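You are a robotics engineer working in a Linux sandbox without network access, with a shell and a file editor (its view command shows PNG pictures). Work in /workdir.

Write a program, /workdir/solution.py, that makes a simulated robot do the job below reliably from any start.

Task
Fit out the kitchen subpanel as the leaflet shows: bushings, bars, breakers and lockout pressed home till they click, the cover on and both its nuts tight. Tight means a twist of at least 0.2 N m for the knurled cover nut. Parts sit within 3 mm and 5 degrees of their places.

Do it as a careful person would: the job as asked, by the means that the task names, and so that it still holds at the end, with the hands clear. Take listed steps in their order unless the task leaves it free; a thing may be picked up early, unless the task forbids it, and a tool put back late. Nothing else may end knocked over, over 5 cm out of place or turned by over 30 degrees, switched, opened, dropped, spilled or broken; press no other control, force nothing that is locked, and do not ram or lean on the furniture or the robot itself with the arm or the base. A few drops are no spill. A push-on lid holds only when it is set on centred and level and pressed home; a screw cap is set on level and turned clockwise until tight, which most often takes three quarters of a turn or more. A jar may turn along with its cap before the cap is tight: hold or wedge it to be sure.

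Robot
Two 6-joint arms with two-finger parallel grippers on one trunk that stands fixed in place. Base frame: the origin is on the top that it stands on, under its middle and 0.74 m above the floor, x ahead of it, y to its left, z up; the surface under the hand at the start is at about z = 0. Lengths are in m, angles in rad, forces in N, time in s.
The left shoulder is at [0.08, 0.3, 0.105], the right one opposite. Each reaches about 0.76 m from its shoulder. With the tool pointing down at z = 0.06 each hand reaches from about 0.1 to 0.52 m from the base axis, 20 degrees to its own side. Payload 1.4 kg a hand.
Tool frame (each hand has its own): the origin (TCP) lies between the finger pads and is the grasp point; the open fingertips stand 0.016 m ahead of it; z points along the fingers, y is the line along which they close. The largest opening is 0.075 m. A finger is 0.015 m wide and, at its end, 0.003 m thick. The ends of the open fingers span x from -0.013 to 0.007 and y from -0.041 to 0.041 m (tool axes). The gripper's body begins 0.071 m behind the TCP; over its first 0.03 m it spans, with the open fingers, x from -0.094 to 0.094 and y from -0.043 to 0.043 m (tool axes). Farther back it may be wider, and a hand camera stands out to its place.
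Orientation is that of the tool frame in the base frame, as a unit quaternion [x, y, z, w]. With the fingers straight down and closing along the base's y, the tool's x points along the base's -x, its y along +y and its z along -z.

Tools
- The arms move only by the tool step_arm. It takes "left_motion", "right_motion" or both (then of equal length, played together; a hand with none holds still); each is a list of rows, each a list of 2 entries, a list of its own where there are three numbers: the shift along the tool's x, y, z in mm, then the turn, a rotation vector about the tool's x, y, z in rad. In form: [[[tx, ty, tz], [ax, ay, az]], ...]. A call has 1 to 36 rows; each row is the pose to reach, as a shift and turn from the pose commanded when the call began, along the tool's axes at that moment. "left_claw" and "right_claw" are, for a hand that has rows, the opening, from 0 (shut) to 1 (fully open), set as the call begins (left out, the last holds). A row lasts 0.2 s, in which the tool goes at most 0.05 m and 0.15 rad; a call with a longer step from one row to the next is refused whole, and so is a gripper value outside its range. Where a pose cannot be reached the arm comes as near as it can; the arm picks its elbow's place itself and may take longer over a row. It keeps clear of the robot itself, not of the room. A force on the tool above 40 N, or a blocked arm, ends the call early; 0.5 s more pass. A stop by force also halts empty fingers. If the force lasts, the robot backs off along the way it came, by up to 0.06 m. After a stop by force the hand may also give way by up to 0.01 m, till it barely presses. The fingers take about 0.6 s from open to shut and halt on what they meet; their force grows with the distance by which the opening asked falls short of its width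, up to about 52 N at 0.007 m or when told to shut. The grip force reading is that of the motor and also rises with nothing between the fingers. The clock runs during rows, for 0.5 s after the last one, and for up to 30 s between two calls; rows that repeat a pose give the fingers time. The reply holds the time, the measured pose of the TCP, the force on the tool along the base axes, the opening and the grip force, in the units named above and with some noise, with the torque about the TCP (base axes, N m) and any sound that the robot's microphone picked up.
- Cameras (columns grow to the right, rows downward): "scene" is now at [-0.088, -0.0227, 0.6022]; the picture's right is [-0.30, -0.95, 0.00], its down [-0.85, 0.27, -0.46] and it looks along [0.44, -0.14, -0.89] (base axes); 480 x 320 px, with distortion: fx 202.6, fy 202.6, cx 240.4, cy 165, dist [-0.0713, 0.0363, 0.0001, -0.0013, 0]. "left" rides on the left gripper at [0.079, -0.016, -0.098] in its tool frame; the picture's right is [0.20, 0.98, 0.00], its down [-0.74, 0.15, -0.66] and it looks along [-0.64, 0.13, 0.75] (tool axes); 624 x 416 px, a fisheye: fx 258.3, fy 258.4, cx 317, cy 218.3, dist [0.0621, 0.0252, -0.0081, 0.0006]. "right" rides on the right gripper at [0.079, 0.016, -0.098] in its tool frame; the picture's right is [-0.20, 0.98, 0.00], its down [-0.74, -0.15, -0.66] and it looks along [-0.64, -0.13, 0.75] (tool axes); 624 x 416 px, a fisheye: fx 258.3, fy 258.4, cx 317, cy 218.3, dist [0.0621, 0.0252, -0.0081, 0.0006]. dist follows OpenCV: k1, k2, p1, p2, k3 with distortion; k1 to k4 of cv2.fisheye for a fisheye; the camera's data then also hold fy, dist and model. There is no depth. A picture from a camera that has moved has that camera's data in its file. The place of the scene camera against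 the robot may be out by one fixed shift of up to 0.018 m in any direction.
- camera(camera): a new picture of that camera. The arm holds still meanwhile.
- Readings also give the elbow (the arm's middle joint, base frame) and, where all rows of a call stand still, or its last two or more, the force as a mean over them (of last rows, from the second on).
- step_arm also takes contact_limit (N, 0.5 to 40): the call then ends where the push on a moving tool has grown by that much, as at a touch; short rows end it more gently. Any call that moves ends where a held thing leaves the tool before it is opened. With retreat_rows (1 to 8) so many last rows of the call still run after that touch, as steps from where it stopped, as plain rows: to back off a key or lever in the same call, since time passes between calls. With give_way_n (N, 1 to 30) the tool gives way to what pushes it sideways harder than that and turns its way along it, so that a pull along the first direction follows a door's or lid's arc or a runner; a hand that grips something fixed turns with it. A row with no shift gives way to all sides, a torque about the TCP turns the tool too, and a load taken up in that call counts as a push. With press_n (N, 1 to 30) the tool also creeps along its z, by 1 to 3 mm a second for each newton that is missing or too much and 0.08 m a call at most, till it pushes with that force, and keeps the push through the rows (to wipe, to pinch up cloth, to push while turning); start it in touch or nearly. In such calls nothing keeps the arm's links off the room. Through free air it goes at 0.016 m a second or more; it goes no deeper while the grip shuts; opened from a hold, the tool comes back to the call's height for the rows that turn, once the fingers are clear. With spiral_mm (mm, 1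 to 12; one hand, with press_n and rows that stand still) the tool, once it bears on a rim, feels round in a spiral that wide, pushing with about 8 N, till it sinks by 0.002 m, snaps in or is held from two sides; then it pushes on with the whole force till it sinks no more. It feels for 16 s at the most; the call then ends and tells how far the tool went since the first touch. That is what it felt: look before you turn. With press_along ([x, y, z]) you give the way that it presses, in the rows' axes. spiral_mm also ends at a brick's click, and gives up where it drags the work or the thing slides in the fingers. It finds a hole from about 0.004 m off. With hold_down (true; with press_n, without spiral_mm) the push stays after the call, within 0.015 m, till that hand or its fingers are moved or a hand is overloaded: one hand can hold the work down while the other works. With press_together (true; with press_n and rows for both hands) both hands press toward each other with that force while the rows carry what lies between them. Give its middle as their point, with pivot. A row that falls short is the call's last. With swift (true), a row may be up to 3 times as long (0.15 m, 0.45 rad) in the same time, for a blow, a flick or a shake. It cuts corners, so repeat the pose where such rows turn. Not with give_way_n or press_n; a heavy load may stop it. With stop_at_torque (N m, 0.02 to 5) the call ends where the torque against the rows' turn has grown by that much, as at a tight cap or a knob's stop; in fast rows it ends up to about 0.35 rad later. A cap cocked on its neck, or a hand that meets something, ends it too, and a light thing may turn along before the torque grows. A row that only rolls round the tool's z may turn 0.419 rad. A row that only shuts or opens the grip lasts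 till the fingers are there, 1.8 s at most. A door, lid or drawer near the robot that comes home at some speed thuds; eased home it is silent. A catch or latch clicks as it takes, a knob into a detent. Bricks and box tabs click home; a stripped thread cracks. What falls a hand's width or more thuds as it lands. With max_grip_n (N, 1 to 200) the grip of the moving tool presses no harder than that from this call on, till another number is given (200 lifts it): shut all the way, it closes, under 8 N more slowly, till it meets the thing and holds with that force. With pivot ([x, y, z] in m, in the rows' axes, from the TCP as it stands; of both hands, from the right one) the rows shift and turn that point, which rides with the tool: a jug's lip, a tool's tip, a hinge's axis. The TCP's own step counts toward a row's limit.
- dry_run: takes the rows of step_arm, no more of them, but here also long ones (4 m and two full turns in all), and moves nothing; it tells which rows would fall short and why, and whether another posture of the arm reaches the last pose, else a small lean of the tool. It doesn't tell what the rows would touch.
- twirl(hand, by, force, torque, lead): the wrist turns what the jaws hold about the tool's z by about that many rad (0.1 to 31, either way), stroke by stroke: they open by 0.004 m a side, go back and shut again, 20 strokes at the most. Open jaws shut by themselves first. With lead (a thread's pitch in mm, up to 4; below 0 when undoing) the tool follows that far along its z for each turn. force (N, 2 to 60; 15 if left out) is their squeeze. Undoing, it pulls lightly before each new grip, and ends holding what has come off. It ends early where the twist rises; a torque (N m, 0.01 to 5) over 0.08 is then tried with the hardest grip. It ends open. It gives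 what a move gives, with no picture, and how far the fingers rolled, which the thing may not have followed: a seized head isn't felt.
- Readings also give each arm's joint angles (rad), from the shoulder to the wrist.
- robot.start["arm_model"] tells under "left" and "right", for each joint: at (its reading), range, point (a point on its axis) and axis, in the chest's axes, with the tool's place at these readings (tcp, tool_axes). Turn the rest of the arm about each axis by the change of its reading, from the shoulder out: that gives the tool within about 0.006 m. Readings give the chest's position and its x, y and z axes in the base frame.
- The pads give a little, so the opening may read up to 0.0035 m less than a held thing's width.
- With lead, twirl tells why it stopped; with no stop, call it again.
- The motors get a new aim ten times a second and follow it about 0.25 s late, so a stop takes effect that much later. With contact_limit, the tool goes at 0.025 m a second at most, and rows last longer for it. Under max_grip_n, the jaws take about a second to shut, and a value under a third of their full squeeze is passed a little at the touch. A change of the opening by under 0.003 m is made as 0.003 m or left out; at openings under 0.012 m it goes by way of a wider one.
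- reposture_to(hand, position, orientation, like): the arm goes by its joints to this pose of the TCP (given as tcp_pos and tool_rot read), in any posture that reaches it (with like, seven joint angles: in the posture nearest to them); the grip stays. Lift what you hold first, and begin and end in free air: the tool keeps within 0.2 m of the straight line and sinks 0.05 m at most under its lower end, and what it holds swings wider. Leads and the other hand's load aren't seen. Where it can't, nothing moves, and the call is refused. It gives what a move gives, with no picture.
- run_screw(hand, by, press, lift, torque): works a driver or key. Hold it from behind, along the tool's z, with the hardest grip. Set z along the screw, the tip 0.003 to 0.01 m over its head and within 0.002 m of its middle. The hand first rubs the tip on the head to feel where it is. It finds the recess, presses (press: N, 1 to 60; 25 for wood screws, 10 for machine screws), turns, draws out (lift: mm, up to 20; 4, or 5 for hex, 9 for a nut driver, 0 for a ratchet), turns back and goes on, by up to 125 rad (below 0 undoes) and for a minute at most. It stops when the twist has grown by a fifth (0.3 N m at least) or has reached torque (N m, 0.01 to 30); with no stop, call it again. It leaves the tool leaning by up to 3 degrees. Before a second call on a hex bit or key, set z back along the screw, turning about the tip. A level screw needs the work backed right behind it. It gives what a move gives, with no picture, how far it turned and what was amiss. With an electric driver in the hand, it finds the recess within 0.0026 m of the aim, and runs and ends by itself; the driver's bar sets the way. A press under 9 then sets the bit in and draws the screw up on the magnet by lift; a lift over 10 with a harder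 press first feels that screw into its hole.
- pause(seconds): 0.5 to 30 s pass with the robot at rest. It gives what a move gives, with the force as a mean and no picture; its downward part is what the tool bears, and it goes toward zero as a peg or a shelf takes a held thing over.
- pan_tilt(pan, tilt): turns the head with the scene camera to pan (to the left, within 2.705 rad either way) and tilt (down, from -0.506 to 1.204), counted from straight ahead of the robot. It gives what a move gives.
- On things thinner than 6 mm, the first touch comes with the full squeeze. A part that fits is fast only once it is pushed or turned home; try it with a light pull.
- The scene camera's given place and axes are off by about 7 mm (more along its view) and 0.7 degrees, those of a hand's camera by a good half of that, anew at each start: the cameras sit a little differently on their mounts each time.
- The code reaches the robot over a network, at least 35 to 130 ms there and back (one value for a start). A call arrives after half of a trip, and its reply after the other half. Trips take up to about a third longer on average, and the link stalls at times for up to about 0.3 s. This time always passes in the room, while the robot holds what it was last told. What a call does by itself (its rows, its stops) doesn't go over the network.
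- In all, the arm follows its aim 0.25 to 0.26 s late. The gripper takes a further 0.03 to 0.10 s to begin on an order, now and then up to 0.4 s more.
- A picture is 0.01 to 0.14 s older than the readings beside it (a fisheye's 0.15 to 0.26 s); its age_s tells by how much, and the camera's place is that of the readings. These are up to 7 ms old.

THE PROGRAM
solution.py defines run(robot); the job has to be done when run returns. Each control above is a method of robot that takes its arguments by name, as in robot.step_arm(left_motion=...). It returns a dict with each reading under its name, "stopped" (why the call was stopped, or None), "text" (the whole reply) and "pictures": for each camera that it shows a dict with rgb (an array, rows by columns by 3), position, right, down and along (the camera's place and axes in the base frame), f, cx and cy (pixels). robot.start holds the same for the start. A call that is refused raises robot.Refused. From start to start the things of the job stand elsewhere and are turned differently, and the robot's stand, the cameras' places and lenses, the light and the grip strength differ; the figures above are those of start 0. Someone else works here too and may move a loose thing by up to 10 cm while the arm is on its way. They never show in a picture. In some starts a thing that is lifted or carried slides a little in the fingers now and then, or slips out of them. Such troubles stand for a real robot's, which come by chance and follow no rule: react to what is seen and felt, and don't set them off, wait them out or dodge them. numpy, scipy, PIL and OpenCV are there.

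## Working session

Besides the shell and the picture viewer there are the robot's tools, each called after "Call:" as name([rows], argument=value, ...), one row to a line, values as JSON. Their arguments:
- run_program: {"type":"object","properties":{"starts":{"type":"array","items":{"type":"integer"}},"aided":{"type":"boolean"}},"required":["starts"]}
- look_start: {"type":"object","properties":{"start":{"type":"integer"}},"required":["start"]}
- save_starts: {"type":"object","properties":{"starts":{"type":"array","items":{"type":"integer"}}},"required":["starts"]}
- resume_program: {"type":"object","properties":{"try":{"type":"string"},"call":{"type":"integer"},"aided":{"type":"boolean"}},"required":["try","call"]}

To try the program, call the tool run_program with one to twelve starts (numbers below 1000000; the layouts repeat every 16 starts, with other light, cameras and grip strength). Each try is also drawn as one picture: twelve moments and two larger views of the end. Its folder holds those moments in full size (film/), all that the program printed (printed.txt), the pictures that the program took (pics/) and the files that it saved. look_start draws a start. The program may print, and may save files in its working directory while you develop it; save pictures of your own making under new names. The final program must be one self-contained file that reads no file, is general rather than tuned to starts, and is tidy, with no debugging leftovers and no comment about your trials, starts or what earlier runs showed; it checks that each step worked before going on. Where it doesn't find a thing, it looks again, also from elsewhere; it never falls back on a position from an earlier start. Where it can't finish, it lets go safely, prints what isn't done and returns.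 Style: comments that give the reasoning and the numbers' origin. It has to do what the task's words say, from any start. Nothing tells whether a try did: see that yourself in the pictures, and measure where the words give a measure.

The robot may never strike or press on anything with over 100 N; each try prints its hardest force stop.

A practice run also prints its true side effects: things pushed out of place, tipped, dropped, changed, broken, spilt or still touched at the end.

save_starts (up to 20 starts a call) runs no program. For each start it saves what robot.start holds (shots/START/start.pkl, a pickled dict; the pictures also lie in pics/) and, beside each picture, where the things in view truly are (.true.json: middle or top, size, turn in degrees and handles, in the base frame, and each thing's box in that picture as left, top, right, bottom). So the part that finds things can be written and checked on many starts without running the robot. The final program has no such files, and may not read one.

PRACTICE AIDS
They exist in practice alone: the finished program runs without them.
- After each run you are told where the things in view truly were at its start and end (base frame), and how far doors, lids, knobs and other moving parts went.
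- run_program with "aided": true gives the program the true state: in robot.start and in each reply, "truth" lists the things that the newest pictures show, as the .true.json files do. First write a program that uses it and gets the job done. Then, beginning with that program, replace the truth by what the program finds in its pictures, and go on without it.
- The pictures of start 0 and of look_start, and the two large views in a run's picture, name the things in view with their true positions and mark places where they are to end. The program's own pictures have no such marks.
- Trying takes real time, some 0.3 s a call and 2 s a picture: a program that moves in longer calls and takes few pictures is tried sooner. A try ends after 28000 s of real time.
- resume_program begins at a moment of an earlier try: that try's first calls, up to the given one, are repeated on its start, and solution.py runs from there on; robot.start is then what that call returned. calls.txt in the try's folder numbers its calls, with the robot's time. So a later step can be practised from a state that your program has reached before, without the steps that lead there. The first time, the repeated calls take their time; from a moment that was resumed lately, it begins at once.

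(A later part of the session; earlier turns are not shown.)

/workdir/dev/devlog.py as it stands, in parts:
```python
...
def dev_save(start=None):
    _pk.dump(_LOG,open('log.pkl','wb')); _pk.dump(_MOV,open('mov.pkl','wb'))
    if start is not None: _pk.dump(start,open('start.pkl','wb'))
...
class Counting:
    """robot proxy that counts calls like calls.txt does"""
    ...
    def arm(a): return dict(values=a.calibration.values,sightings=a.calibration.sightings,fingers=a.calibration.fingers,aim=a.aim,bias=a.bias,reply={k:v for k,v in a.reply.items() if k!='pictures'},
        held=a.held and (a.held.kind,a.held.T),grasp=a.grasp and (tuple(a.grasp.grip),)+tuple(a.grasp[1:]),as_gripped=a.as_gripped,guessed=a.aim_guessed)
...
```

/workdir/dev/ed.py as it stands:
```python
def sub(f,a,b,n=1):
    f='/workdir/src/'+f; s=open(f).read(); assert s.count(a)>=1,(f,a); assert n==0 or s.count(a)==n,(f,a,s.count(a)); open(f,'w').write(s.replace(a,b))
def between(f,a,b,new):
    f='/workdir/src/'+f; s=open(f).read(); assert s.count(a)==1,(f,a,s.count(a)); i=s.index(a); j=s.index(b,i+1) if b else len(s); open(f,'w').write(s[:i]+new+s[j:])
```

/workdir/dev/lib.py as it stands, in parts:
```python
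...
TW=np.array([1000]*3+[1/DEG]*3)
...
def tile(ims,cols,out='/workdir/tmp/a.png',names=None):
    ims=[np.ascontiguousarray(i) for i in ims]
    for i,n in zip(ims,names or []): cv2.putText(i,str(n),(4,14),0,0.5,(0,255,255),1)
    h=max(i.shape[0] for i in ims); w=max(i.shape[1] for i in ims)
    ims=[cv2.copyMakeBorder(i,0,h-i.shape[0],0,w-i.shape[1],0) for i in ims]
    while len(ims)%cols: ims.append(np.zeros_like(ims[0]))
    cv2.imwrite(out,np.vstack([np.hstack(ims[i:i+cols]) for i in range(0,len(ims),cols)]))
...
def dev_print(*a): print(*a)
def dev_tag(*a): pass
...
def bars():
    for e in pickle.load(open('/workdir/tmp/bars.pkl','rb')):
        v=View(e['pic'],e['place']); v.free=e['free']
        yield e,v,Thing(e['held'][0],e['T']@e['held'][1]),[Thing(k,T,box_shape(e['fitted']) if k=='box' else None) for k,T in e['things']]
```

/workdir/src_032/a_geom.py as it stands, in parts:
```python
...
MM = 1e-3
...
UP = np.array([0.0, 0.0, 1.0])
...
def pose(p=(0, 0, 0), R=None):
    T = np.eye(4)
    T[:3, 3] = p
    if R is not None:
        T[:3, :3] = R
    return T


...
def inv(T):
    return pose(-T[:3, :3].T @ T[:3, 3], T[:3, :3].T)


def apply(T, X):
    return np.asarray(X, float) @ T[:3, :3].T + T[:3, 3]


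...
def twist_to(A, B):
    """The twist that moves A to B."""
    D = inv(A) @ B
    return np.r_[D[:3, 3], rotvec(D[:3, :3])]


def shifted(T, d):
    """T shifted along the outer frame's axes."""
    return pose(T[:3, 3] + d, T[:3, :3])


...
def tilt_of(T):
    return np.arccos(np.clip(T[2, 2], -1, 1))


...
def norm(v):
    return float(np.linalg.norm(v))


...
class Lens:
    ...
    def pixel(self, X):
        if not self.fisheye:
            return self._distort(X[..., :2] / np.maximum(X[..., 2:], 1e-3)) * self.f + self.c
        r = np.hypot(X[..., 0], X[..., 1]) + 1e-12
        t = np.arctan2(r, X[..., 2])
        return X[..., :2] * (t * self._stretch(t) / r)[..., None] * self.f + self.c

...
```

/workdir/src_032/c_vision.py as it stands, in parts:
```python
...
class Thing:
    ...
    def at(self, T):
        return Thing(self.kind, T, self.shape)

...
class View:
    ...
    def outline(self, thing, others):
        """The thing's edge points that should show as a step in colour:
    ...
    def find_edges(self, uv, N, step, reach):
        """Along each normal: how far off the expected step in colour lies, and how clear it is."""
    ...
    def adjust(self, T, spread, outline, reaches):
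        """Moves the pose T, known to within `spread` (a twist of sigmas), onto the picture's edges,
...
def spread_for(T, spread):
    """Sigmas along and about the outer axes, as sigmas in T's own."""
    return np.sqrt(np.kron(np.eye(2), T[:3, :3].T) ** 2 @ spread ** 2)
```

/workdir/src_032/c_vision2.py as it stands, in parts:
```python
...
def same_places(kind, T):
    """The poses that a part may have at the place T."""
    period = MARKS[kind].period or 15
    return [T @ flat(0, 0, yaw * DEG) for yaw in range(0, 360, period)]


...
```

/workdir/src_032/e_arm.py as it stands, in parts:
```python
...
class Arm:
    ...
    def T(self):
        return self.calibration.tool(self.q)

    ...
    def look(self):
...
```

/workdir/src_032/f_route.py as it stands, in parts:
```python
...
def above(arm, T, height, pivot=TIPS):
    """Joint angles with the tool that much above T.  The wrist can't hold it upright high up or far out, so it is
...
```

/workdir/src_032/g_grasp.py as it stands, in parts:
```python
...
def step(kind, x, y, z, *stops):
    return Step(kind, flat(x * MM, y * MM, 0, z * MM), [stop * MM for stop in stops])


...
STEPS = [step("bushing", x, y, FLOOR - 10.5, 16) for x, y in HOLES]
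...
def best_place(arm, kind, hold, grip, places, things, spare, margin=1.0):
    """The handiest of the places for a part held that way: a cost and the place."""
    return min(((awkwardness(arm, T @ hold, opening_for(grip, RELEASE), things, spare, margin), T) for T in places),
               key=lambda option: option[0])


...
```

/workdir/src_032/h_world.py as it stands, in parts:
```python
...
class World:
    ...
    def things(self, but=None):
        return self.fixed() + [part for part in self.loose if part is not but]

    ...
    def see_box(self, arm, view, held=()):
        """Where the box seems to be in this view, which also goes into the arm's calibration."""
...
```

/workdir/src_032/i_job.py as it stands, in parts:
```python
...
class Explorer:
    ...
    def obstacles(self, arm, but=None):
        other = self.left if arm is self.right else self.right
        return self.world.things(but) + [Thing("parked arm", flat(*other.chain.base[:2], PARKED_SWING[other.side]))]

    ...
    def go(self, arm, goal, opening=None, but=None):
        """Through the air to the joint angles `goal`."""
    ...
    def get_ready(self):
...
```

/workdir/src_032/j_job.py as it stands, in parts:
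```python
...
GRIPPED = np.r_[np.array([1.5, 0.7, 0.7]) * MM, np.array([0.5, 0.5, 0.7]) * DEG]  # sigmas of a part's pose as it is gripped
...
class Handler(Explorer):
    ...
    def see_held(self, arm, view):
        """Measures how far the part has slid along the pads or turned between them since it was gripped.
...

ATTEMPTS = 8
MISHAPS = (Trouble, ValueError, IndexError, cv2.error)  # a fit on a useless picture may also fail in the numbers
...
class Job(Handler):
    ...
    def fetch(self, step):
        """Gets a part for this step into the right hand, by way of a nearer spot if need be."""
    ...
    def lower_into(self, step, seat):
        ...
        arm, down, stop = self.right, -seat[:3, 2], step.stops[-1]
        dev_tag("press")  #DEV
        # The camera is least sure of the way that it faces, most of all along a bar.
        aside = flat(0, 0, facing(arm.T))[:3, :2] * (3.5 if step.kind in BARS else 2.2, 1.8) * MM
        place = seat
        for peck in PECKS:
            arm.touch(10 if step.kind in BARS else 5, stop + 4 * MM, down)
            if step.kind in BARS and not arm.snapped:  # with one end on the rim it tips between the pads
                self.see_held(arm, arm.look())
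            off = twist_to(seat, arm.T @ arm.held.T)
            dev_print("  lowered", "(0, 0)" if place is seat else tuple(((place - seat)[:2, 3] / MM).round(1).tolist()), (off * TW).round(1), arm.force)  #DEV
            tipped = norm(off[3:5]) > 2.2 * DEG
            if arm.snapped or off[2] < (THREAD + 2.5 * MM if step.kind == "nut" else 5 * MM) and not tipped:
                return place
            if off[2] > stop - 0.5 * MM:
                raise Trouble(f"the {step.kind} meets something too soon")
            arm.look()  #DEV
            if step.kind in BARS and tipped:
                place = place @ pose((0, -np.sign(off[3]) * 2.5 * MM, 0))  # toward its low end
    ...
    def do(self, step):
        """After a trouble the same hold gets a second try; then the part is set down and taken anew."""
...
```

```bash
cd /workdir/dev; cat > t105.py <<'E'
from lib import *
for e,v,t,others in bars():
    if e['name']!='pick' or tilt_of(t.T)>0.5: continue
    s=np.sign((v.place[:3,3]-t.middle)@t.T[:3,1]); F=[]
    for y in np.arange(-24,24.1,3):
        f=v.adjust(t.T@pose((0,s*y*MM,0)),spread_for(e['held'][1],GRIPPED),lambda T:v.outline(t.at(T),others),(4,3,2,2)); d=twist_to(t.T,f.T)*TW
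        F.append((f.share-0.003*abs(d[1]),f.share,s*d[1],d[2],d[3],f.count))
    F.sort(reverse=True); b=F[0]; r=next(f for f in F if abs(f[2]-b[2])>2.5)
    vis=len(v.outline(t,others)[0])/len(v.outline(t,[])[0])
    if b[0]-r[0]<0.15 or abs(b[2])>2.5 or vis<0.9: print(e['run'][-3:],'%3d'%e['i'],t.kind[0],e['side'][0],'lean %.1f vis %.2f'%(np.arccos(-e['T'][2,2]),vis),'best %.2f y %+.1f z %+.1f tilt %+.1f n %d'%b[1:],'| next %.2f y %+.1f'%r[1:3],'margin %.2f'%(b[0]-r[0]))
E
python t105.py
```

```text
222  39 n r lean 0.6 vis 1.00 best 0.74 y +0.1 z +0.6 tilt -0.1 n 100 | next 0.70 y -15.8 margin 0.09
222  46 g l lean 0.0 vis 1.00 best 0.81 y -1.3 z -0.0 tilt -0.3 n 81 | next 0.69 y -4.6 margin 0.13
222  51 g r lean 0.0 vis 1.00 best 0.68 y -0.7 z -0.1 tilt +0.2 n 84 | next 0.60 y -4.8 margin 0.09
223  57 n r lean 0.0 vis 1.00 best 0.70 y -0.1 z -0.3 tilt +0.5 n 86 | next 0.71 y -3.0 margin 0.00
224  44 n r lean 0.0 vis 1.00 best 0.78 y -0.6 z -0.0 tilt -0.1 n 88 | next 0.71 y -10.9 margin 0.11
225  43 n r lean 0.4 vis 1.00 best 0.61 y +12.6 z +0.3 tilt +0.1 n 97 | next 0.59 y -4.7 margin 0.00
226  46 n r lean 0.6 vis 1.00 best 0.77 y +14.0 z -0.5 tilt -0.4 n 120 | next 0.58 y +0.3 margin 0.15
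227  37 n r lean 0.2 vis 0.39 best 0.87 y +8.2 z -0.4 tilt -0.1 n 29 | next 0.84 y +0.7 margin 0.01
227  49 g r lean 0.0 vis 1.00 best 0.79 y +0.2 z +0.9 tilt +0.2 n 72 | next 0.74 y -3.1 margin 0.06
228  57 g r lean 0.0 vis 1.00 best 0.67 y -3.3 z -0.1 tilt +0.1 n 79 | next 0.66 y +0.2 margin 0.01
229  51 g r lean 0.0 vis 1.00 best 0.72 y -3.4 z -0.1 tilt -0.1 n 79 | next 0.69 y +0.3 margin 0.02
230  37 n r lean 0.2 vis 1.00 best 0.73 y -3.7 z -0.2 tilt +0.4 n 87 | next 0.65 y -10.3 margin 0.10
232  63 n r lean 0.7 vis 1.00 best 0.86 y +14.1 z -0.0 tilt +0.3 n 122 | next 0.59 y +19.7 margin 0.29
232  71 n r lean 0.0 vis 0.60 best 0.74 y -1.0 z +0.0 tilt -0.4 n 49 | next 0.71 y -19.3 margin 0.09
232  72 n r lean 0.0 vis 0.68 best 0.74 y +0.3 z -0.1 tilt -0.3 n 59 | next 0.63 y -4.3 margin 0.12
232  77 n r lean 0.5 vis 1.00 best 0.78 y +0.1 z -0.1 tilt -0.0 n 55 | next 0.67 y +8.7 margin 0.14
232  93 n r lean 0.0 vis 1.00 best 0.79 y -3.4 z -0.1 tilt +0.2 n 82 | next 0.76 y -0.1 margin 0.01
232 100 g r lean 0.7 vis 1.00 best 0.78 y -0.1 z +1.4 tilt -0.2 n 102 | next 0.68 y -3.8 margin 0.12
234  57 g r lean 0.0 vis 1.00 best 0.66 y -0.2 z -0.4 tilt -0.1 n 83 | next 0.59 y -3.7 margin 0.08
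235  36 n r lean 0.2 vis 0.66 best 0.81 y -2.0 z +0.5 tilt +0.6 n 62 | next 0.82 y -8.0 margin 0.01
235  41 g l lean 0.0 vis 1.00 best 0.75 y -0.4 z +0.0 tilt +0.6 n 76 | next 0.65 y -3.2 margin 0.11
237  60 n l lean 0.7 vis 1.00 best 0.87 y -3.8 z -0.4 tilt -0.1 n 93 | next 0.50 y +2.5 margin 0.36
237  81 n r lean 0.0 vis 1.00 best 0.66 y +4.4 z +0.2 tilt -0.2 n 89 | next 0.54 y +12.6 margin 0.14
239  59 g r lean 0.0 vis 1.00 best 0.78 y +1.0 z -0.3 tilt +0.0 n 87 | next 0.70 y -2.3 margin 0.08
241  48 n r lean 0.5 vis 0.57 best 0.65 y +9.3 z -0.1 tilt -0.0 n 50 | next 0.60 y +6.7 margin 0.05
241  49 n r lean 0.6 vis 1.00 best 0.85 y -7.0 z +0.3 tilt -0.2 n 91 | next 0.68 y -20.2 margin 0.21
242  42 n l lean 0.0 vis 1.00 best 0.91 y +2.0 z +0.7 tilt +0.9 n 70 | next 0.77 y -0.9 margin 0.14
242  58 g r lean 0.0 vis 1.00 best 0.73 y -0.2 z -0.4 tilt -0.2 n 91 | next 0.63 y -4.0 margin 0.10
243  45 n r lean 0.0 vis 1.00 best 0.69 y -4.2 z -0.9 tilt -0.2 n 81 | next 0.67 y -7.8 margin 0.03
243  53 g l lean 0.0 vis 1.00 best 0.80 y -2.9 z +0.3 tilt -0.5 n 83 | next 0.49 y -6.3 margin 0.32
```

```bash
cd /workdir/dev; cat > t106.py <<'E'
from lib import *
want=[tuple(a.split('/')) for a in sys.argv[1:]]; ims=[]; names=[]; half,sc=50,3
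for e,v,t,others in bars():
    for w in want:
        if (e['run'][-3:],str(e['i']))!=w[:2]: continue
        s=np.sign((v.place[:3,3]-t.middle)@t.T[:3,1]); y=float(w[2]) if len(w)>2 else 0
        f=v.adjust(t.T@pose((0,s*y*MM,0)),spread_for(e['held'][1],GRIPPED),lambda T:v.outline(t.at(T),others),(3,2,2)); b=t.at(f.T)
        u=v.pixel(apply(b.T,(0,s*0.025,0.014))[None])[0]
        im=cv2.getRectSubPix(v.rgb[...,::-1].copy(),(2*half-20,2*half),(float(u[0]),float(u[1]))); im=cv2.resize(im,None,fx=sc,fy=sc,interpolation=cv2.INTER_CUBIC); im=np.clip((np.maximum(im,0)/255.)**0.9*330,0,255).astype(np.uint8)
        c=im.copy(); P,N,step,wt=v.outline(b,others); uv=v.pixel(apply(b.T,P)); off,cl=v.find_edges(uv,N,step,2)
        for p,o,k in zip(uv,off,cl): cv2.circle(c,tuple(((p-u+(half-10,half))*sc-0.5).round().astype(int)),1,(0,255,0) if k>0.25 and abs(o)<0.9 else (0,0,255),-1)
        ims.append(np.vstack([im[::-1,::-1],c[::-1,::-1]])); names.append('/'.join(w)+' %.2f'%f.share)
tile(ims,7,names=names)
E
python t106.py 233/45/0 242/42/2 227/44/0 223/57/0 223/57/-3 228/57/-3.3 228/57/0 232/93/-3.4 232/93/0 243/45/-4.2 225/43/12.6 225/43/-4.7 237/81/4.4 222/39/0
```

```text
(no output)
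```

View /workdir/tmp/a.png

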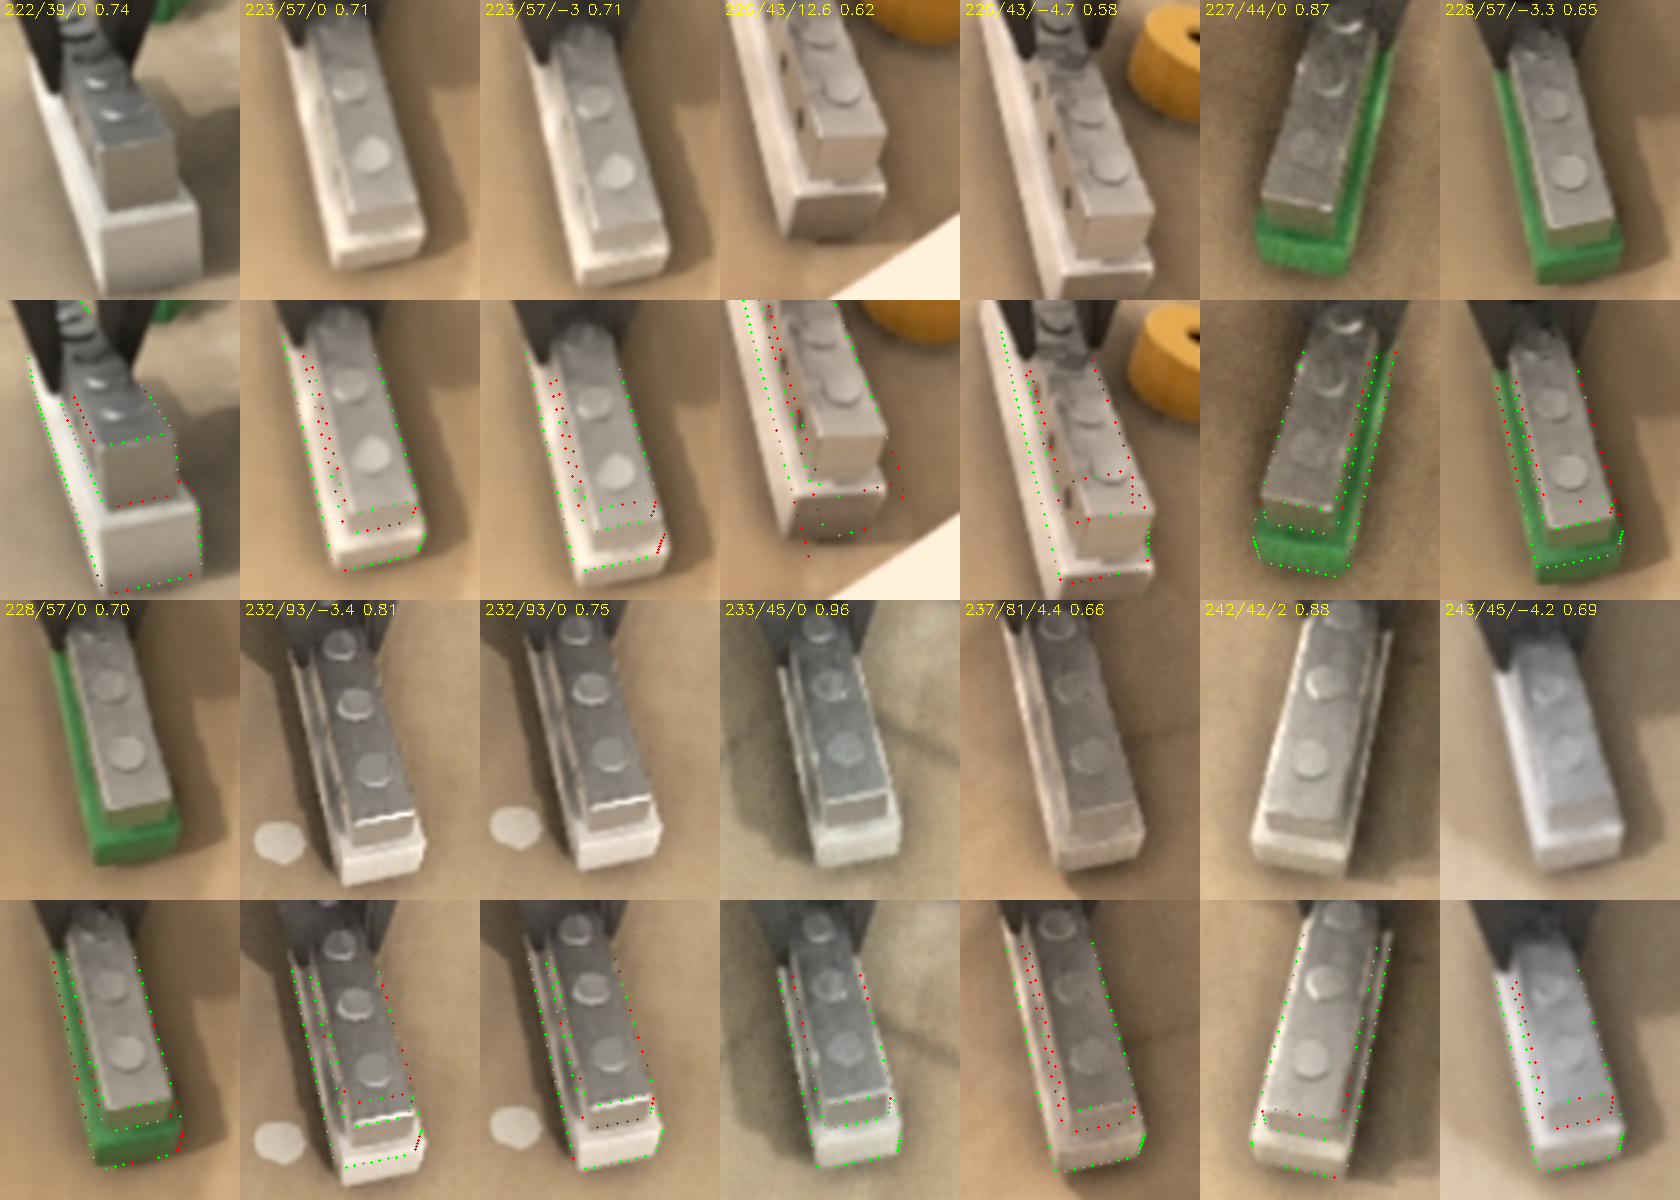

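```bash
cd /workdir; cat src/f_route.py | sed -n 1,125p; cat dev/exp.sh dev/build.sh
```

```text
# ----------------------------------------------------------------------------
# Ways through the air.
# ----------------------------------------------------------------------------

SLACK = 0.06         # planned postures keep this far from the joints' limits, for calibration to use up
CRUISE = 90 * MM     # above the studs and every loose part, wherever someone may have put it
MARGIN = 10 * MM     # kept from everything on the way
WIDE = 45 * MM       # an opening that lets the camera see between the fingers
TIPS = UP * TIP      # between the fingertips, in tool axes


def lowest(spheres):
    return (spheres[:, 2] - spheres[:, 3]).min()


def lifted(arm, q, hand, height):
    """Joint angles with all of the hand above `height`: straight up while the wrist allows it,
    then by the shoulder, which lets the tool lean outward."""
    for _ in range(80):
        missing = height - lowest(placed(arm.calibration.tool(q), hand))
        if missing < 0.5 * MM:
            break
        up = arm.solve(raised(arm.calibration.tool(q), min(missing, 0.01)))
        q = up if arm.chain.slack(up) > min(2 * SLACK, arm.chain.slack(q)) else q + (0, 0.02, 0, 0, 0, 0)
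    return q


def tucked(arm, q):
    """The hand drawn in toward the arm's base, with the same swing and roll."""
    out = np.array([math.cos(q[0]), math.sin(q[0])])
    inward = arm.chain.solve(pose(np.r_[arm.chain.base[:2] + 0.2 * out, 0.16], hand_down(q[0])))
    return np.r_[q[0], inward[1:5], q[5]]


def room(arm, q, hand, things, enough=0.03):
    """How far the arm stays from the things, the bench and itself."""
    spheres = arm.spheres(q, hand)
    return min(clearance(spheres, things, enough), lowest(spheres), arm.own_room(q, WIDE) + MARGIN / 2)


def route(arm, goal, things, hand=None):
    """Waypoints to the joint angles `goal`, as low and direct as is clear, or None."""
    hand, start = arm.hand(held=arm.held) if hand is None else hand, arm.q
    ends = [(arm.calibration.tool(q)[:3, 3], room(arm, q, hand, things) - 1.5 * MM) for q in (start, goal)]

    def clear(a, b, margin):
        travel = np.abs(b - a) @ (0.5, 0.5, 0.4, 0.25, 0.2, 0.13)  # each joint's longest lever
        for q in np.linspace(a, b, 2 + int(travel / 0.015)):
            here = arm.calibration.tool(q)[:3, 3]  # near an end that is itself tight, less room will do
            needed = min([margin] + [least + 0.1 * norm(here - end) for end, least in ends])
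            if arm.chain.slack(q) < min(0.01, arm.chain.slack(start)) or room(arm, q, hand, things, needed + MM) < needed:
                return False
        return True

    def ways(a, b):
        if norm((ends[0][0] - ends[1][0])[:2]) < 0.03:
            yield [start, start, goal]
        for height in CRUISE + np.array([0, 0.025, 0.06, 0.11]):
            up, down = lifted(arm, a, hand, height), lifted(arm, b, hand, height)
            rise, sink = [start] + [a] * (a is not start) + [up], [down, b, goal]
            middle = (up + down) / 2
            sags = lowest(placed(arm.calibration.tool(middle), hand)) < height - 0.008
            yield rise + [lifted(arm, middle, hand, height)] * int(sags) + sink
            inward = [lifted(arm, tucked(arm, q), hand, height) for q in (up, down)]
            for via in (inward[:1], inward[1:], inward):
                yield rise + via + sink

    def sidesteps(q):
        return (arm.solve(shifted(arm.calibration.tool(q), rot(UP * turn * DEG) @ (0.04, 0, 0.01))) for turn in range(0, 360, 45))

    # In a tight spot the first leg goes unchecked, as straight up is the way that the hand came down.
    # Under something that juts out, a step aside comes first or last.
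    tries = [(MARGIN, 0, start, goal), (0.4 * MARGIN, 0, start, goal), (0.4 * MARGIN, 1, start, goal)]
    for margin, first, *pair in itertools.chain(tries, ((0.4 * MARGIN, 0, q, goal) for q in sidesteps(start)),
                                                ((0.4 * MARGIN, 0, start, q) for q in sidesteps(goal))):
        for way in ways(*pair):
            if all(clear(a, b, margin) for a, b in zip(way[first:], way[first + 1:])):
                return [b for a, b in zip(way, way[1:]) if np.abs(b - a).max() > 1e-4] or [goal]
    return None


def outward(arm, point):
    """The level direction from the arm's base to a point."""
    return unit((point - arm.chain.base)[:2])


def vantage(arm, point, yaw, distance, things, lean=0.0, side=0.0):
    """Joint angles from which the hand's camera, facing `yaw`, has the point in the free part
    of its picture, just before the fingertips; None if there are none."""
    camera, out, hand = arm.calibration.camera()[:3, 3], outward(arm, point), arm.hand(held=arm.held)
    for more, farther in itertools.product(np.arange(lean, 1.2, 0.1), (0, 0.025, 0.05)):
        sight = camera + (distance + farther) * unit(np.array([0.03, 0, 0]) - camera)
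        R = hand_down(yaw, more * out + side * out[::-1] * (-1, 1))
        q = arm.solve(pose(point - R @ sight, R))
        if arm.chain.slack(q) > SLACK and lowest(arm.spheres(q, hand)) > CRUISE - 0.008 \
                and room(arm, q, hand, things) > 0.025:
            return q
    return None


def above(arm, T, height, pivot=TIPS):
    """Joint angles with the tool that much above T.  The wrist can't hold it upright high up or far out, so it is
    leaned outward about `pivot` (tool axes) as far as need be.  By the arm's own shoulder the way bends outward."""
    swing = arm.solve(T)[0]
    out = np.array([math.cos(swing), math.sin(swing), 0])
    for aside in np.arange(0, 1.5 * height + 0.1 * MM, 3 * MM):
        point = apply(T, pivot) + UP * height + out * aside
        turns = (rot(lean * np.cross(out, UP)) @ T[:3, :3] for lean in np.arange(0, 1, 0.015))
        q = next((q for R in turns if arm.chain.slack(q := arm.solve(pose(point - R @ pivot, R))) > SLACK / 2), None)
        if q is None or arm.own_room(q, max(arm.opening, WIDE)) > min(0.3 * height, 18 * MM):
            break
    return q


def climb(arm, T, start, end, pivot=TIPS, pace=0.5):
    """Rows that take the pivot straight up or down, from one height above T to another."""
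    ends = [above(arm, T, height, pivot) for height in (start, end)]
    if ends[0] is None or ends[1] is None:
        raise Trouble("the way up or down is out of reach")
    rows = max(abs(end - start) / arm.ROW_SHIFT / pace, 2 * abs((ends[1] - ends[0])[1:4].sum()) / arm.ROW_TURN)
    return [above(arm, T, start + f * (end - start), pivot) + arm.bias for f in ramp(rows)]
#!/bin/bash
# exp.sh eNN [run call] : experiment build
cd /workdir; if [ -n "$2" ]; then sed "s/^RESUME=None/RESUME=('$2',$3)/" dev/$1.py > tmp/e6r.py; else cp dev/$1.py tmp/e6r.py; fi; dev/build.sh tmp/e6r.py
#!/bin/bash
# build.sh [extra files...] : development build
cd /workdir; cat src/*.py dev/devlog.py "$@" > solution.py; python -m py_compile solution.py
```

```bash
cd /workdir/dev; cat > e15.py <<'E'
import traceback
RESUME=None
def run(robot):
    job=Job(Counting(robot)); _JOB[0]=job; job.dev_things=lambda: job.world.things()
    try:
        job.get_ready()
        for k in (4,5):
            stp=STEPS[k]; dev_print('=====',k,stp.kind); arm=job.right; world=job.world
            try:
                job.fetch(stp)
                places = same_places(stp.kind, world.box.T @ stp.seat)
                cost, seat = best_place(arm, stp.kind, inv(arm.held.T), arm.grasp.grip, places, job.obstacles(arm), stp.stops[-1], 0.3)
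                dev_tag('rail')
                for dx,h in ((0.045,0.04),(0.055,0.028),(0.075,0.04)):
                    goal=above(arm, shifted(seat,world.box.T[:3,0]*dx) @ inv(arm.held.T), h, arm.held.T[:3, 3])
                    try: job.go(arm,goal); arm.look(); dev_print('rail',dx,h)
                    except Trouble as t: dev_print('rail no',dx,h,t)
                job.do(stp)
            except MISHAPS as t:
                dev_print('GAVE UP',t if isinstance(t,Trouble) else traceback.format_exc()); break
    except Exception: dev_print(traceback.format_exc())
    finally: dev_save(job.robot.start)
E
cat > /tmp/p1.py <<'E'
from ed import *
sub('j_job.py','''                self.see_held(arm, arm.look())
            off = twist_to(seat, arm.T @ arm.held.T)
''','''                self.see_held(arm, view := arm.look())
                box = self.world.see_box(arm, view, [arm.held.at(arm.T @ arm.held.T)])  #DEV
                if box is not None: dev_print("  by box", (twist_to(min(same_places(step.kind, box @ step.seat), key=lambda S: norm(twist_to(S, seat))), arm.T @ arm.held.T) * TW).round(1))  #DEV
            off = twist_to(seat, arm.T @ arm.held.T)
''')
E
PYTHONPATH=. python /tmp/p1.py; sed -i 's/^ATTEMPTS = 8/ATTEMPTS = 8/' ../src/j_job.py; sed -i 's/^RESUME=None/RESUME=None\nATTEMPTS=1/' e15.py; ./exp.sh e15
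```

```text
(no output)
```

Call:
run_program(starts=[222,225,226,232,237,241,238,240])

```text
start 222: the program ran to its end; ended at 256 s after 147 calls; force stops 0; side effects: none; picture: runs/037_start222/film.png
truly, at the start (base frame, m): subpanel cover middle [0.331, 0.175, 0.015], turned -102.0 degrees; cable bushing middle [0.151, -0.306, 0.011], turned -120.0 degrees; cable bushing middle [0.292, -0.385, 0.011], turned -117.0 degrees; cable bushing middle [0.19, -0.494, 0.011], turned -109.0 degrees; cable bushing middle [0.243, -0.551, 0.011], turned -110.0 degrees; white neutral bar middle [0.486, 0.052, 0.011], turned -91.0 degrees; green ground bar middle [0.539, 0.159, 0.011], turned -125.0 degrees; wide main breaker middle [0.47, -0.326, 0.034], turned -88.0 degrees; yellow topped breaker middle [0.317, -0.531, 0.034], turned -84.0 degrees; blue topped breaker middle [0.378, -0.411, 0.034], turned -104.0 degrees; white topped breaker middle [0.447, -0.598, 0.034], turned -103.0 degrees; yellow topped breaker middle [0.439, -0.496, 0.034], turned -76.0 degrees; yellow topped breaker middle [0.35, -0.606, 0.034], turned -117.0 degrees; blue topped breaker middle [0.341, -0.465, 0.034], turned -96.0 degrees; knurled cover nut middle [0.619, 0.015, 0.007], turned -67.0 degrees; knurled cover nut middle [0.531, 0.04, 0.007], turned -117.0 degrees
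truly, at the end (base frame, m): subpanel cover middle [0.331, 0.175, 0.015], turned -102.0 degrees; cable bushing middle [0.151, -0.306, 0.011], turned -120.0 degrees; cable bushing middle [0.292, -0.385, 0.011], turned -117.0 degrees; cable bushing middle [0.19, -0.494, 0.011], turned -109.0 degrees; cable bushing middle [0.243, -0.551, 0.011], turned -110.0 degrees; white neutral bar middle [0.3, -0.148, 0.031], turned -91.0 degrees; green ground bar middle [0.3, -0.252, 0.031], turned -90.0 degrees; wide main breaker middle [0.47, -0.326, 0.034], turned -88.0 degrees; yellow topped breaker middle [0.317, -0.531, 0.034], turned -84.0 degrees; blue topped breaker middle [0.378, -0.411, 0.034], turned -104.0 degrees; white topped breaker middle [0.447, -0.598, 0.034], turned -103.0 degrees; yellow topped breaker middle [0.439, -0.496, 0.034], turned -76.0 degrees; yellow topped breaker middle [0.35, -0.606, 0.034], turned -117.0 degrees; blue topped breaker middle [0.341, -0.465, 0.034], turned -96.0 degrees; knurled cover nut middle [0.619, 0.015, 0.007], turned -67.0 degrees; knurled cover nut middle [0.531, 0.04, 0.007], turned -117.0 degrees

start 225: the program ran to its end; ended at 243 s after 134 calls; force stops 0; side effects: none; picture: runs/037_start225/film.png
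truly, at the start (base frame, m): subpanel cover middle [0.309, 0.168, 0.015], turned -99.0 degrees; cable bushing middle [0.132, -0.349, 0.011], turned -78.0 degrees; cable bushing middle [0.258, -0.471, 0.011], turned -60.0 degrees; cable bushing middle [0.174, -0.457, 0.011], turned -54.0 degrees; cable bushing middle [0.147, -0.527, 0.011], turned -93.0 degrees; white neutral bar middle [0.551, 0.0, 0.011], turned -91.0 degrees; green ground bar middle [0.516, 0.121, 0.011], turned -68.0 degrees; wide main breaker middle [0.429, -0.396, 0.034], turned -102.0 degrees; yellow topped breaker middle [0.31, -0.532, 0.034], turned -92.0 degrees; blue topped breaker middle [0.32, -0.402, 0.034], turned -79.0 degrees; white topped breaker middle [0.428, -0.597, 0.034], turned -86.0 degrees; yellow topped breaker middle [0.437, -0.485, 0.034], turned -92.0 degrees; yellow topped breaker middle [0.331, -0.624, 0.034], turned -77.0 degrees; blue topped breaker middle [0.344, -0.474, 0.034], turned -97.0 degrees; knurled cover nut middle [0.591, 0.021, 0.007], turned -58.0 degrees; knurled cover nut middle [0.58, 0.113, 0.007], turned -110.0 degrees
truly, at the end (base frame, m): subpanel cover middle [0.309, 0.168, 0.015], turned -99.0 degrees; cable bushing middle [0.132, -0.349, 0.011], turned -78.0 degrees; cable bushing middle [0.258, -0.471, 0.011], turned -60.0 degrees; cable bushing middle [0.174, -0.457, 0.011], turned -54.0 degrees; cable bushing middle [0.147, -0.527, 0.011], turned -93.0 degrees; white neutral bar middle [0.3, -0.148, 0.031], turned -90.0 degrees; green ground bar middle [0.3, -0.252, 0.031], turned -90.0 degrees; wide main breaker middle [0.429, -0.396, 0.034], turned -102.0 degrees; yellow topped breaker middle [0.31, -0.532, 0.034], turned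 -92.0 degrees; blue topped breaker middle [0.32, -0.402, 0.034], turned -79.0 degrees; white topped breaker middle [0.428, -0.597, 0.034], turned -86.0 degrees; yellow topped breaker middle [0.437, -0.485, 0.034], turned -92.0 degrees; yellow topped breaker middle [0.331, -0.624, 0.034], turned -77.0 degrees; blue topped breaker middle [0.344, -0.474, 0.034], turned -97.0 degrees; knurled cover nut middle [0.591, 0.021, 0.007], turned -58.0 degrees; knurled cover nut middle [0.58, 0.113, 0.007], turned -110.0 degrees

start 226: the program ran to its end; ended at 106 s after 42 calls; force stops 0; side effects: none; picture: runs/037_start226/film.png
truly, at the start (base frame, m): subpanel cover middle [0.315, 0.158, 0.015], turned -81.0 degrees; cable bushing middle [0.197, -0.277, 0.011], turned -120.0 degrees; cable bushing middle [0.182, -0.394, 0.011], turned -117.0 degrees; cable bushing middle [0.221, -0.474, 0.011], turned -79.0 degrees; cable bushing middle [0.15, -0.52, 0.011], turned -103.0 degrees; white neutral bar middle [0.498, 0.04, 0.011], turned -95.0 degrees; green ground bar middle [0.554, 0.035, 0.011], turned -121.0 degrees; wide main breaker middle [0.425, -0.422, 0.034], turned -105.0 degrees; yellow topped breaker middle [0.343, -0.551, 0.034], turned -90.0 degrees; blue topped breaker middle [0.32, -0.422, 0.034], turned -100.0 degrees; white topped breaker middle [0.46, -0.59, 0.034], turned -117.0 degrees; yellow topped breaker middle [0.487, -0.496, 0.034], turned -104.0 degrees; yellow topped breaker middle [0.358, -0.624, 0.034], turned -91.0 degrees; blue topped breaker middle [0.343, -0.492, 0.034], turned -100.0 degrees; knurled cover nut middle [0.474, -0.07, 0.007], turned -80.0 degrees; knurled cover nut middle [0.582, 0.106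, 0.007], turned -76.0 degrees
truly, at the end (base frame, m): subpanel cover middle [0.315, 0.158, 0.015], turned -81.0 degrees; cable bushing middle [0.197, -0.277, 0.011], turned -120.0 degrees; cable bushing middle [0.182, -0.394, 0.011], turned -117.0 degrees; cable bushing middle [0.221, -0.474, 0.011], turned -79.0 degrees; cable bushing middle [0.15, -0.52, 0.011], turned -103.0 degrees; white neutral bar middle [0.498, 0.04, 0.011], turned -95.0 degrees; green ground bar middle [0.554, 0.035, 0.011], turned -121.0 degrees; wide main breaker middle [0.425, -0.422, 0.034], turned -105.0 degrees; yellow topped breaker middle [0.343, -0.551, 0.034], turned -90.0 degrees; blue topped breaker middle [0.32, -0.422, 0.034], turned -100.0 degrees; white topped breaker middle [0.46, -0.59, 0.034], turned -117.0 degrees; yellow topped breaker middle [0.487, -0.496, 0.034], turned -104.0 degrees; yellow topped breaker middle [0.358, -0.624, 0.034], turned -91.0 degrees; blue topped breaker middle [0.343, -0.492, 0.034], turned -100.0 degrees; knurled cover nut middle [0.474, -0.07, 0.007], turned -80.0 degrees; knurled cover nut middle [0.582, 0.106, 0.007], turned -76.0 degrees

start 232: the program ran to its end; ended at 192 s after 118 calls; force stops 0; side effects: none; picture: runs/037_start232/film.png
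truly, at the start (base frame, m): subpanel cover middle [0.274, 0.17, 0.015], turned -100.0 degrees; cable bushing middle [0.333, -0.38, 0.011], turned -69.0 degrees; cable bushing middle [0.166, -0.358, 0.011], turned -105.0 degrees; cable bushing middle [0.238, -0.46, 0.011], turned -80.0 degrees; cable bushing middle [0.209, -0.567, 0.011], turned -98.0 degrees; white neutral bar middle [0.511, 0.04, 0.011], turned -89.0 degrees; green ground bar middle [0.565, 0.031, 0.011], turned -120.0 degrees; wide main breaker middle [0.428, -0.432, 0.034], turned -84.0 degrees; yellow topped breaker middle [0.323, -0.527, 0.034], turned -86.0 degrees; blue topped breaker middle [0.334, -0.427, 0.034], turned -91.0 degrees; white topped breaker middle [0.457, -0.56, 0.034], turned -81.0 degrees; yellow topped breaker middle [0.53, -0.509, 0.034], turned -95.0 degrees; yellow topped breaker middle [0.337, -0.639, 0.034], turned -105.0 degrees; blue topped breaker middle [0.319, -0.472, 0.034], turned -89.0 degrees; knurled cover nut middle [0.506, -0.057, 0.007], turned -76.0 degrees; knurled cover nut middle [0.599, 0.125, 0.007], turned -76.0 degrees
truly, at the end (base frame, m): subpanel cover middle [0.274, 0.17, 0.015], turned -100.0 degrees; cable bushing middle [0.333, -0.38, 0.011], turned -69.0 degrees; cable bushing middle [0.166, -0.358, 0.011], turned -105.0 degrees; cable bushing middle [0.238, -0.46, 0.011], turned -80.0 degrees; cable bushing middle [0.209, -0.567, 0.011], turned -98.0 degrees; white neutral bar middle [0.3, -0.148, 0.031], turned -90.0 degrees; green ground bar middle [0.3, -0.252, 0.031], turned -91.0 degrees; wide main breaker middle [0.428, -0.432, 0.034], turned -84.0 degrees; yellow topped breaker middle [0.323, -0.527, 0.034], turned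 -86.0 degrees; blue topped breaker middle [0.334, -0.427, 0.034], turned -91.0 degrees; white topped breaker middle [0.457, -0.56, 0.034], turned -81.0 degrees; yellow topped breaker middle [0.53, -0.509, 0.034], turned -95.0 degrees; yellow topped breaker middle [0.337, -0.639, 0.034], turned -105.0 degrees; blue topped breaker middle [0.319, -0.472, 0.034], turned -89.0 degrees; knurled cover nut middle [0.506, -0.057, 0.007], turned -76.0 degrees; knurled cover nut middle [0.599, 0.125, 0.007], turned -76.0 degrees

start 237: the program ran to its end; ended at 372 s after 253 calls; force stops 0; side effects: sp ground is still touched; picture: runs/037_start237/film.png
truly, at the start (base frame, m): subpanel cover middle [0.268, 0.164, 0.015], turned -99.0 degrees; cable bushing middle [0.196, -0.365, 0.011], turned -93.0 degrees; cable bushing middle [0.198, -0.465, 0.011], turned -55.0 degrees; cable bushing middle [0.178, -0.518, 0.011], turned -90.0 degrees; cable bushing middle [0.196, -0.596, 0.011], turned -124.0 degrees; white neutral bar middle [0.549, 0.016, 0.011], turned -68.0 degrees; green ground bar middle [0.52, 0.129, 0.011], turned -95.0 degrees; wide main breaker middle [0.435, -0.398, 0.034], turned -72.0 degrees; yellow topped breaker middle [0.332, -0.543, 0.034], turned -77.0 degrees; blue topped breaker middle [0.31, -0.38, 0.034], turned -86.0 degrees; white topped breaker middle [0.549, -0.561, 0.034], turned -89.0 degrees; yellow topped breaker middle [0.422, -0.482, 0.034], turned -106.0 degrees; yellow topped breaker middle [0.413, -0.613, 0.034], turned -83.0 degrees; blue topped breaker middle [0.318, -0.474, 0.034], turned -100.0 degrees; knurled cover nut middle [0.428, 0.12, 0.007], turned -56.0 degrees; knurled cover nut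 middle [0.62, 0.009, 0.007], turned -82.0 degrees
truly, at the end (base frame, m): subpanel cover middle [0.268, 0.164, 0.015], turned -99.0 degrees; cable bushing middle [0.196, -0.365, 0.011], turned -93.0 degrees; white neutral bar middle [0.3, -0.148, 0.031], turned -90.0 degrees; green ground bar middle [0.3, -0.25, 0.039], turned -90.0 degrees; wide main breaker middle [0.435, -0.398, 0.034], turned -72.0 degrees; yellow topped breaker middle [0.332, -0.543, 0.034], turned -77.0 degrees; blue topped breaker middle [0.31, -0.38, 0.034], turned -86.0 degrees; yellow topped breaker middle [0.422, -0.482, 0.034], turned -106.0 degrees; blue topped breaker middle [0.318, -0.474, 0.034], turned -100.0 degrees; knurled cover nut middle [0.428, 0.12, 0.007], turned -56.0 degrees; knurled cover nut middle [0.62, 0.009, 0.007], turned -82.0 degrees; leaflet middle [0.625, -0.27, 0.133], turned -97.0 degrees

start 241: the program ran to its end; ended at 304 s after 229 calls; force stops 0; side effects: sp ground is still touched; picture: runs/037_start241/film.png
truly, at the start (base frame, m): subpanel cover middle [0.309, 0.168, 0.015], turned -99.0 degrees; cable bushing middle [0.132, -0.349, 0.011], turned -78.0 degrees; cable bushing middle [0.258, -0.471, 0.011], turned -60.0 degrees; cable bushing middle [0.174, -0.457, 0.011], turned -54.0 degrees; cable bushing middle [0.147, -0.527, 0.011], turned -93.0 degrees; white neutral bar middle [0.551, 0.0, 0.011], turned -91.0 degrees; green ground bar middle [0.516, 0.121, 0.011], turned -68.0 degrees; wide main breaker middle [0.429, -0.396, 0.034], turned -102.0 degrees; yellow topped breaker middle [0.31, -0.532, 0.034], turned -92.0 degrees; blue topped breaker middle [0.32, -0.402, 0.034], turned -79.0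 degrees; white topped breaker middle [0.428, -0.597, 0.034], turned -86.0 degrees; yellow topped breaker middle [0.437, -0.485, 0.034], turned -92.0 degrees; yellow topped breaker middle [0.331, -0.624, 0.034], turned -77.0 degrees; blue topped breaker middle [0.344, -0.474, 0.034], turned -97.0 degrees; knurled cover nut middle [0.591, 0.021, 0.007], turned -58.0 degrees; knurled cover nut middle [0.58, 0.113, 0.007], turned -110.0 degrees
truly, at the end (base frame, m): subpanel cover middle [0.309, 0.168, 0.015], turned -99.0 degrees; cable bushing middle [0.132, -0.349, 0.011], turned -78.0 degrees; cable bushing middle [0.258, -0.471, 0.011], turned -60.0 degrees; white neutral bar middle [0.3, -0.148, 0.031], turned -90.0 degrees; green ground bar middle [0.298, -0.251, 0.04], turned 89.0 degrees; wide main breaker middle [0.429, -0.396, 0.034], turned -102.0 degrees; yellow topped breaker middle [0.31, -0.532, 0.034], turned -92.0 degrees; blue topped breaker middle [0.32, -0.402, 0.034], turned -79.0 degrees; white topped breaker middle [0.428, -0.597, 0.034], turned -86.0 degrees; yellow topped breaker middle [0.437, -0.485, 0.034], turned -92.0 degrees; yellow topped breaker middle [0.331, -0.624, 0.034], turned -77.0 degrees; blue topped breaker middle [0.344, -0.474, 0.034], turned -97.0 degrees; knurled cover nut middle [0.591, 0.021, 0.007], turned -58.0 degrees; knurled cover nut middle [0.58, 0.113, 0.007], turned -110.0 degrees; leaflet middle [0.602, -0.287, 0.133], turned -92.0 degrees

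start 238: the program ran to its end; ended at 245 s after 147 calls; force stops 0; side effects: none; picture: runs/037_start238/film.png
truly, at the start (base frame, m): subpanel cover middle [0.331, 0.175, 0.015], turned -102.0 degrees; cable bushing middle [0.151, -0.306, 0.011], turned -120.0 degrees; cable bushing middle [0.292, -0.385, 0.011], turned -117.0 degrees; cable bushing middle [0.19, -0.494, 0.011], turned -109.0 degrees; cable bushing middle [0.243, -0.551, 0.011], turned -110.0 degrees; white neutral bar middle [0.486, 0.052, 0.011], turned -91.0 degrees; green ground bar middle [0.539, 0.159, 0.011], turned -125.0 degrees; wide main breaker middle [0.47, -0.326, 0.034], turned -88.0 degrees; yellow topped breaker middle [0.317, -0.531, 0.034], turned -84.0 degrees; blue topped breaker middle [0.378, -0.411, 0.034], turned -104.0 degrees; white topped breaker middle [0.447, -0.598, 0.034], turned -103.0 degrees; yellow topped breaker middle [0.439, -0.496, 0.034], turned -76.0 degrees; yellow topped breaker middle [0.35, -0.606, 0.034], turned -117.0 degrees; blue topped breaker middle [0.341, -0.465, 0.034], turned -96.0 degrees; knurled cover nut middle [0.619, 0.015, 0.007], turned -67.0 degrees; knurled cover nut middle [0.531, 0.04, 0.007], turned -117.0 degrees
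truly, at the end (base frame, m): subpanel cover middle [0.331, 0.175, 0.015], turned -102.0 degrees; cable bushing middle [0.151, -0.306, 0.011], turned -120.0 degrees; cable bushing middle [0.292, -0.385, 0.011], turned -117.0 degrees; cable bushing middle [0.19, -0.494, 0.011], turned -109.0 degrees; cable bushing middle [0.243, -0.551, 0.011], turned -110.0 degrees; white neutral bar middle [0.3, -0.148, 0.031], turned -90.0 degrees; green ground bar middle [0.3, -0.252, 0.031], turned -90.0 degrees; wide main breaker middle [0.47, -0.326, 0.034], turned -88.0 degrees; yellow topped breaker middle [0.317, -0.531, 0.034], turned -84.0 degrees; blue topped breaker middle [0.378, -0.411, 0.034], turned -104.0 degrees; white topped breaker middle [0.447, -0.598, 0.034], turned -103.0 degrees; yellow topped breaker middle [0.439, -0.496, 0.034], turned -76.0 degrees; yellow topped breaker middle [0.35, -0.606, 0.034], turned -117.0 degrees; blue topped breaker middle [0.341, -0.465, 0.034], turned -96.0 degrees; knurled cover nut middle [0.619, 0.015, 0.007], turned -67.0 degrees; knurled cover nut middle [0.531, 0.04, 0.007], turned -117.0 degrees

start 240: the program ran to its end; ended at 308 s after 164 calls; force stops 0; side effects: none; picture: runs/037_start240/film.png
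truly, at the start (base frame, m): subpanel cover middle [0.284, 0.178, 0.015], turned -111.0 degrees; cable bushing middle [0.182, -0.287, 0.011], turned -65.0 degrees; cable bushing middle [0.152, -0.374, 0.011], turned -94.0 degrees; cable bushing middle [0.175, -0.453, 0.011], turned -76.0 degrees; cable bushing middle [0.244, -0.588, 0.011], turned -120.0 degrees; white neutral bar middle [0.464, 0.069, 0.011], turned -77.0 degrees; green ground bar middle [0.568, 0.144, 0.011], turned -119.0 degrees; wide main breaker middle [0.425, -0.367, 0.034], turned -106.0 degrees; yellow topped breaker middle [0.326, -0.487, 0.034], turned -91.0 degrees; blue topped breaker middle [0.315, -0.335, 0.034], turned -105.0 degrees; white topped breaker middle [0.501, -0.511, 0.034], turned -99.0 degrees; yellow topped breaker middle [0.453, -0.45, 0.034], turned -99.0 degrees; yellow topped breaker middle [0.432, -0.569, 0.034], turned -78.0 degrees; blue topped breaker middle [0.314, -0.416, 0.034], turned -86.0 degrees; knurled cover nut middle [0.58, 0.051, 0.007], turned -98.0 degrees; knurled cover nut middle [0.652, 0.069, 0.007], turned -125.0 degrees
truly, at the end (base frame, m): subpanel cover middle [0.284, 0.178, 0.015], turned -111.0 degrees; cable bushing middle [0.182, -0.287, 0.011], turned -65.0 degrees; cable bushing middle [0.152, -0.374, 0.011], turned -94.0 degrees; cable bushing middle [0.175, -0.453, 0.011], turned -76.0 degrees; cable bushing middle [0.244, -0.588, 0.011], turned -120.0 degrees; white neutral bar middle [0.3, -0.098, 0.031], turned -89.0 degrees; green ground bar middle [0.3, -0.202, 0.031], turned -90.0 degrees; wide main breaker middle [0.425, -0.367, 0.034], turned -106.0 degrees; yellow topped breaker middle [0.326, -0.487, 0.034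], turned -91.0 degrees; blue topped breaker middle [0.315, -0.335, 0.034], turned -105.0 degrees; white topped breaker middle [0.501, -0.511, 0.034], turned -99.0 degrees; yellow topped breaker middle [0.453, -0.45, 0.034], turned -99.0 degrees; yellow topped breaker middle [0.432, -0.569, 0.034], turned -78.0 degrees; blue topped breaker middle [0.314, -0.416, 0.034], turned -86.0 degrees; knurled cover nut middle [0.58, 0.051, 0.007], turned -98.0 degrees; knurled cover nut middle [0.652, 0.069, 0.007], turned -125.0 degrees
```

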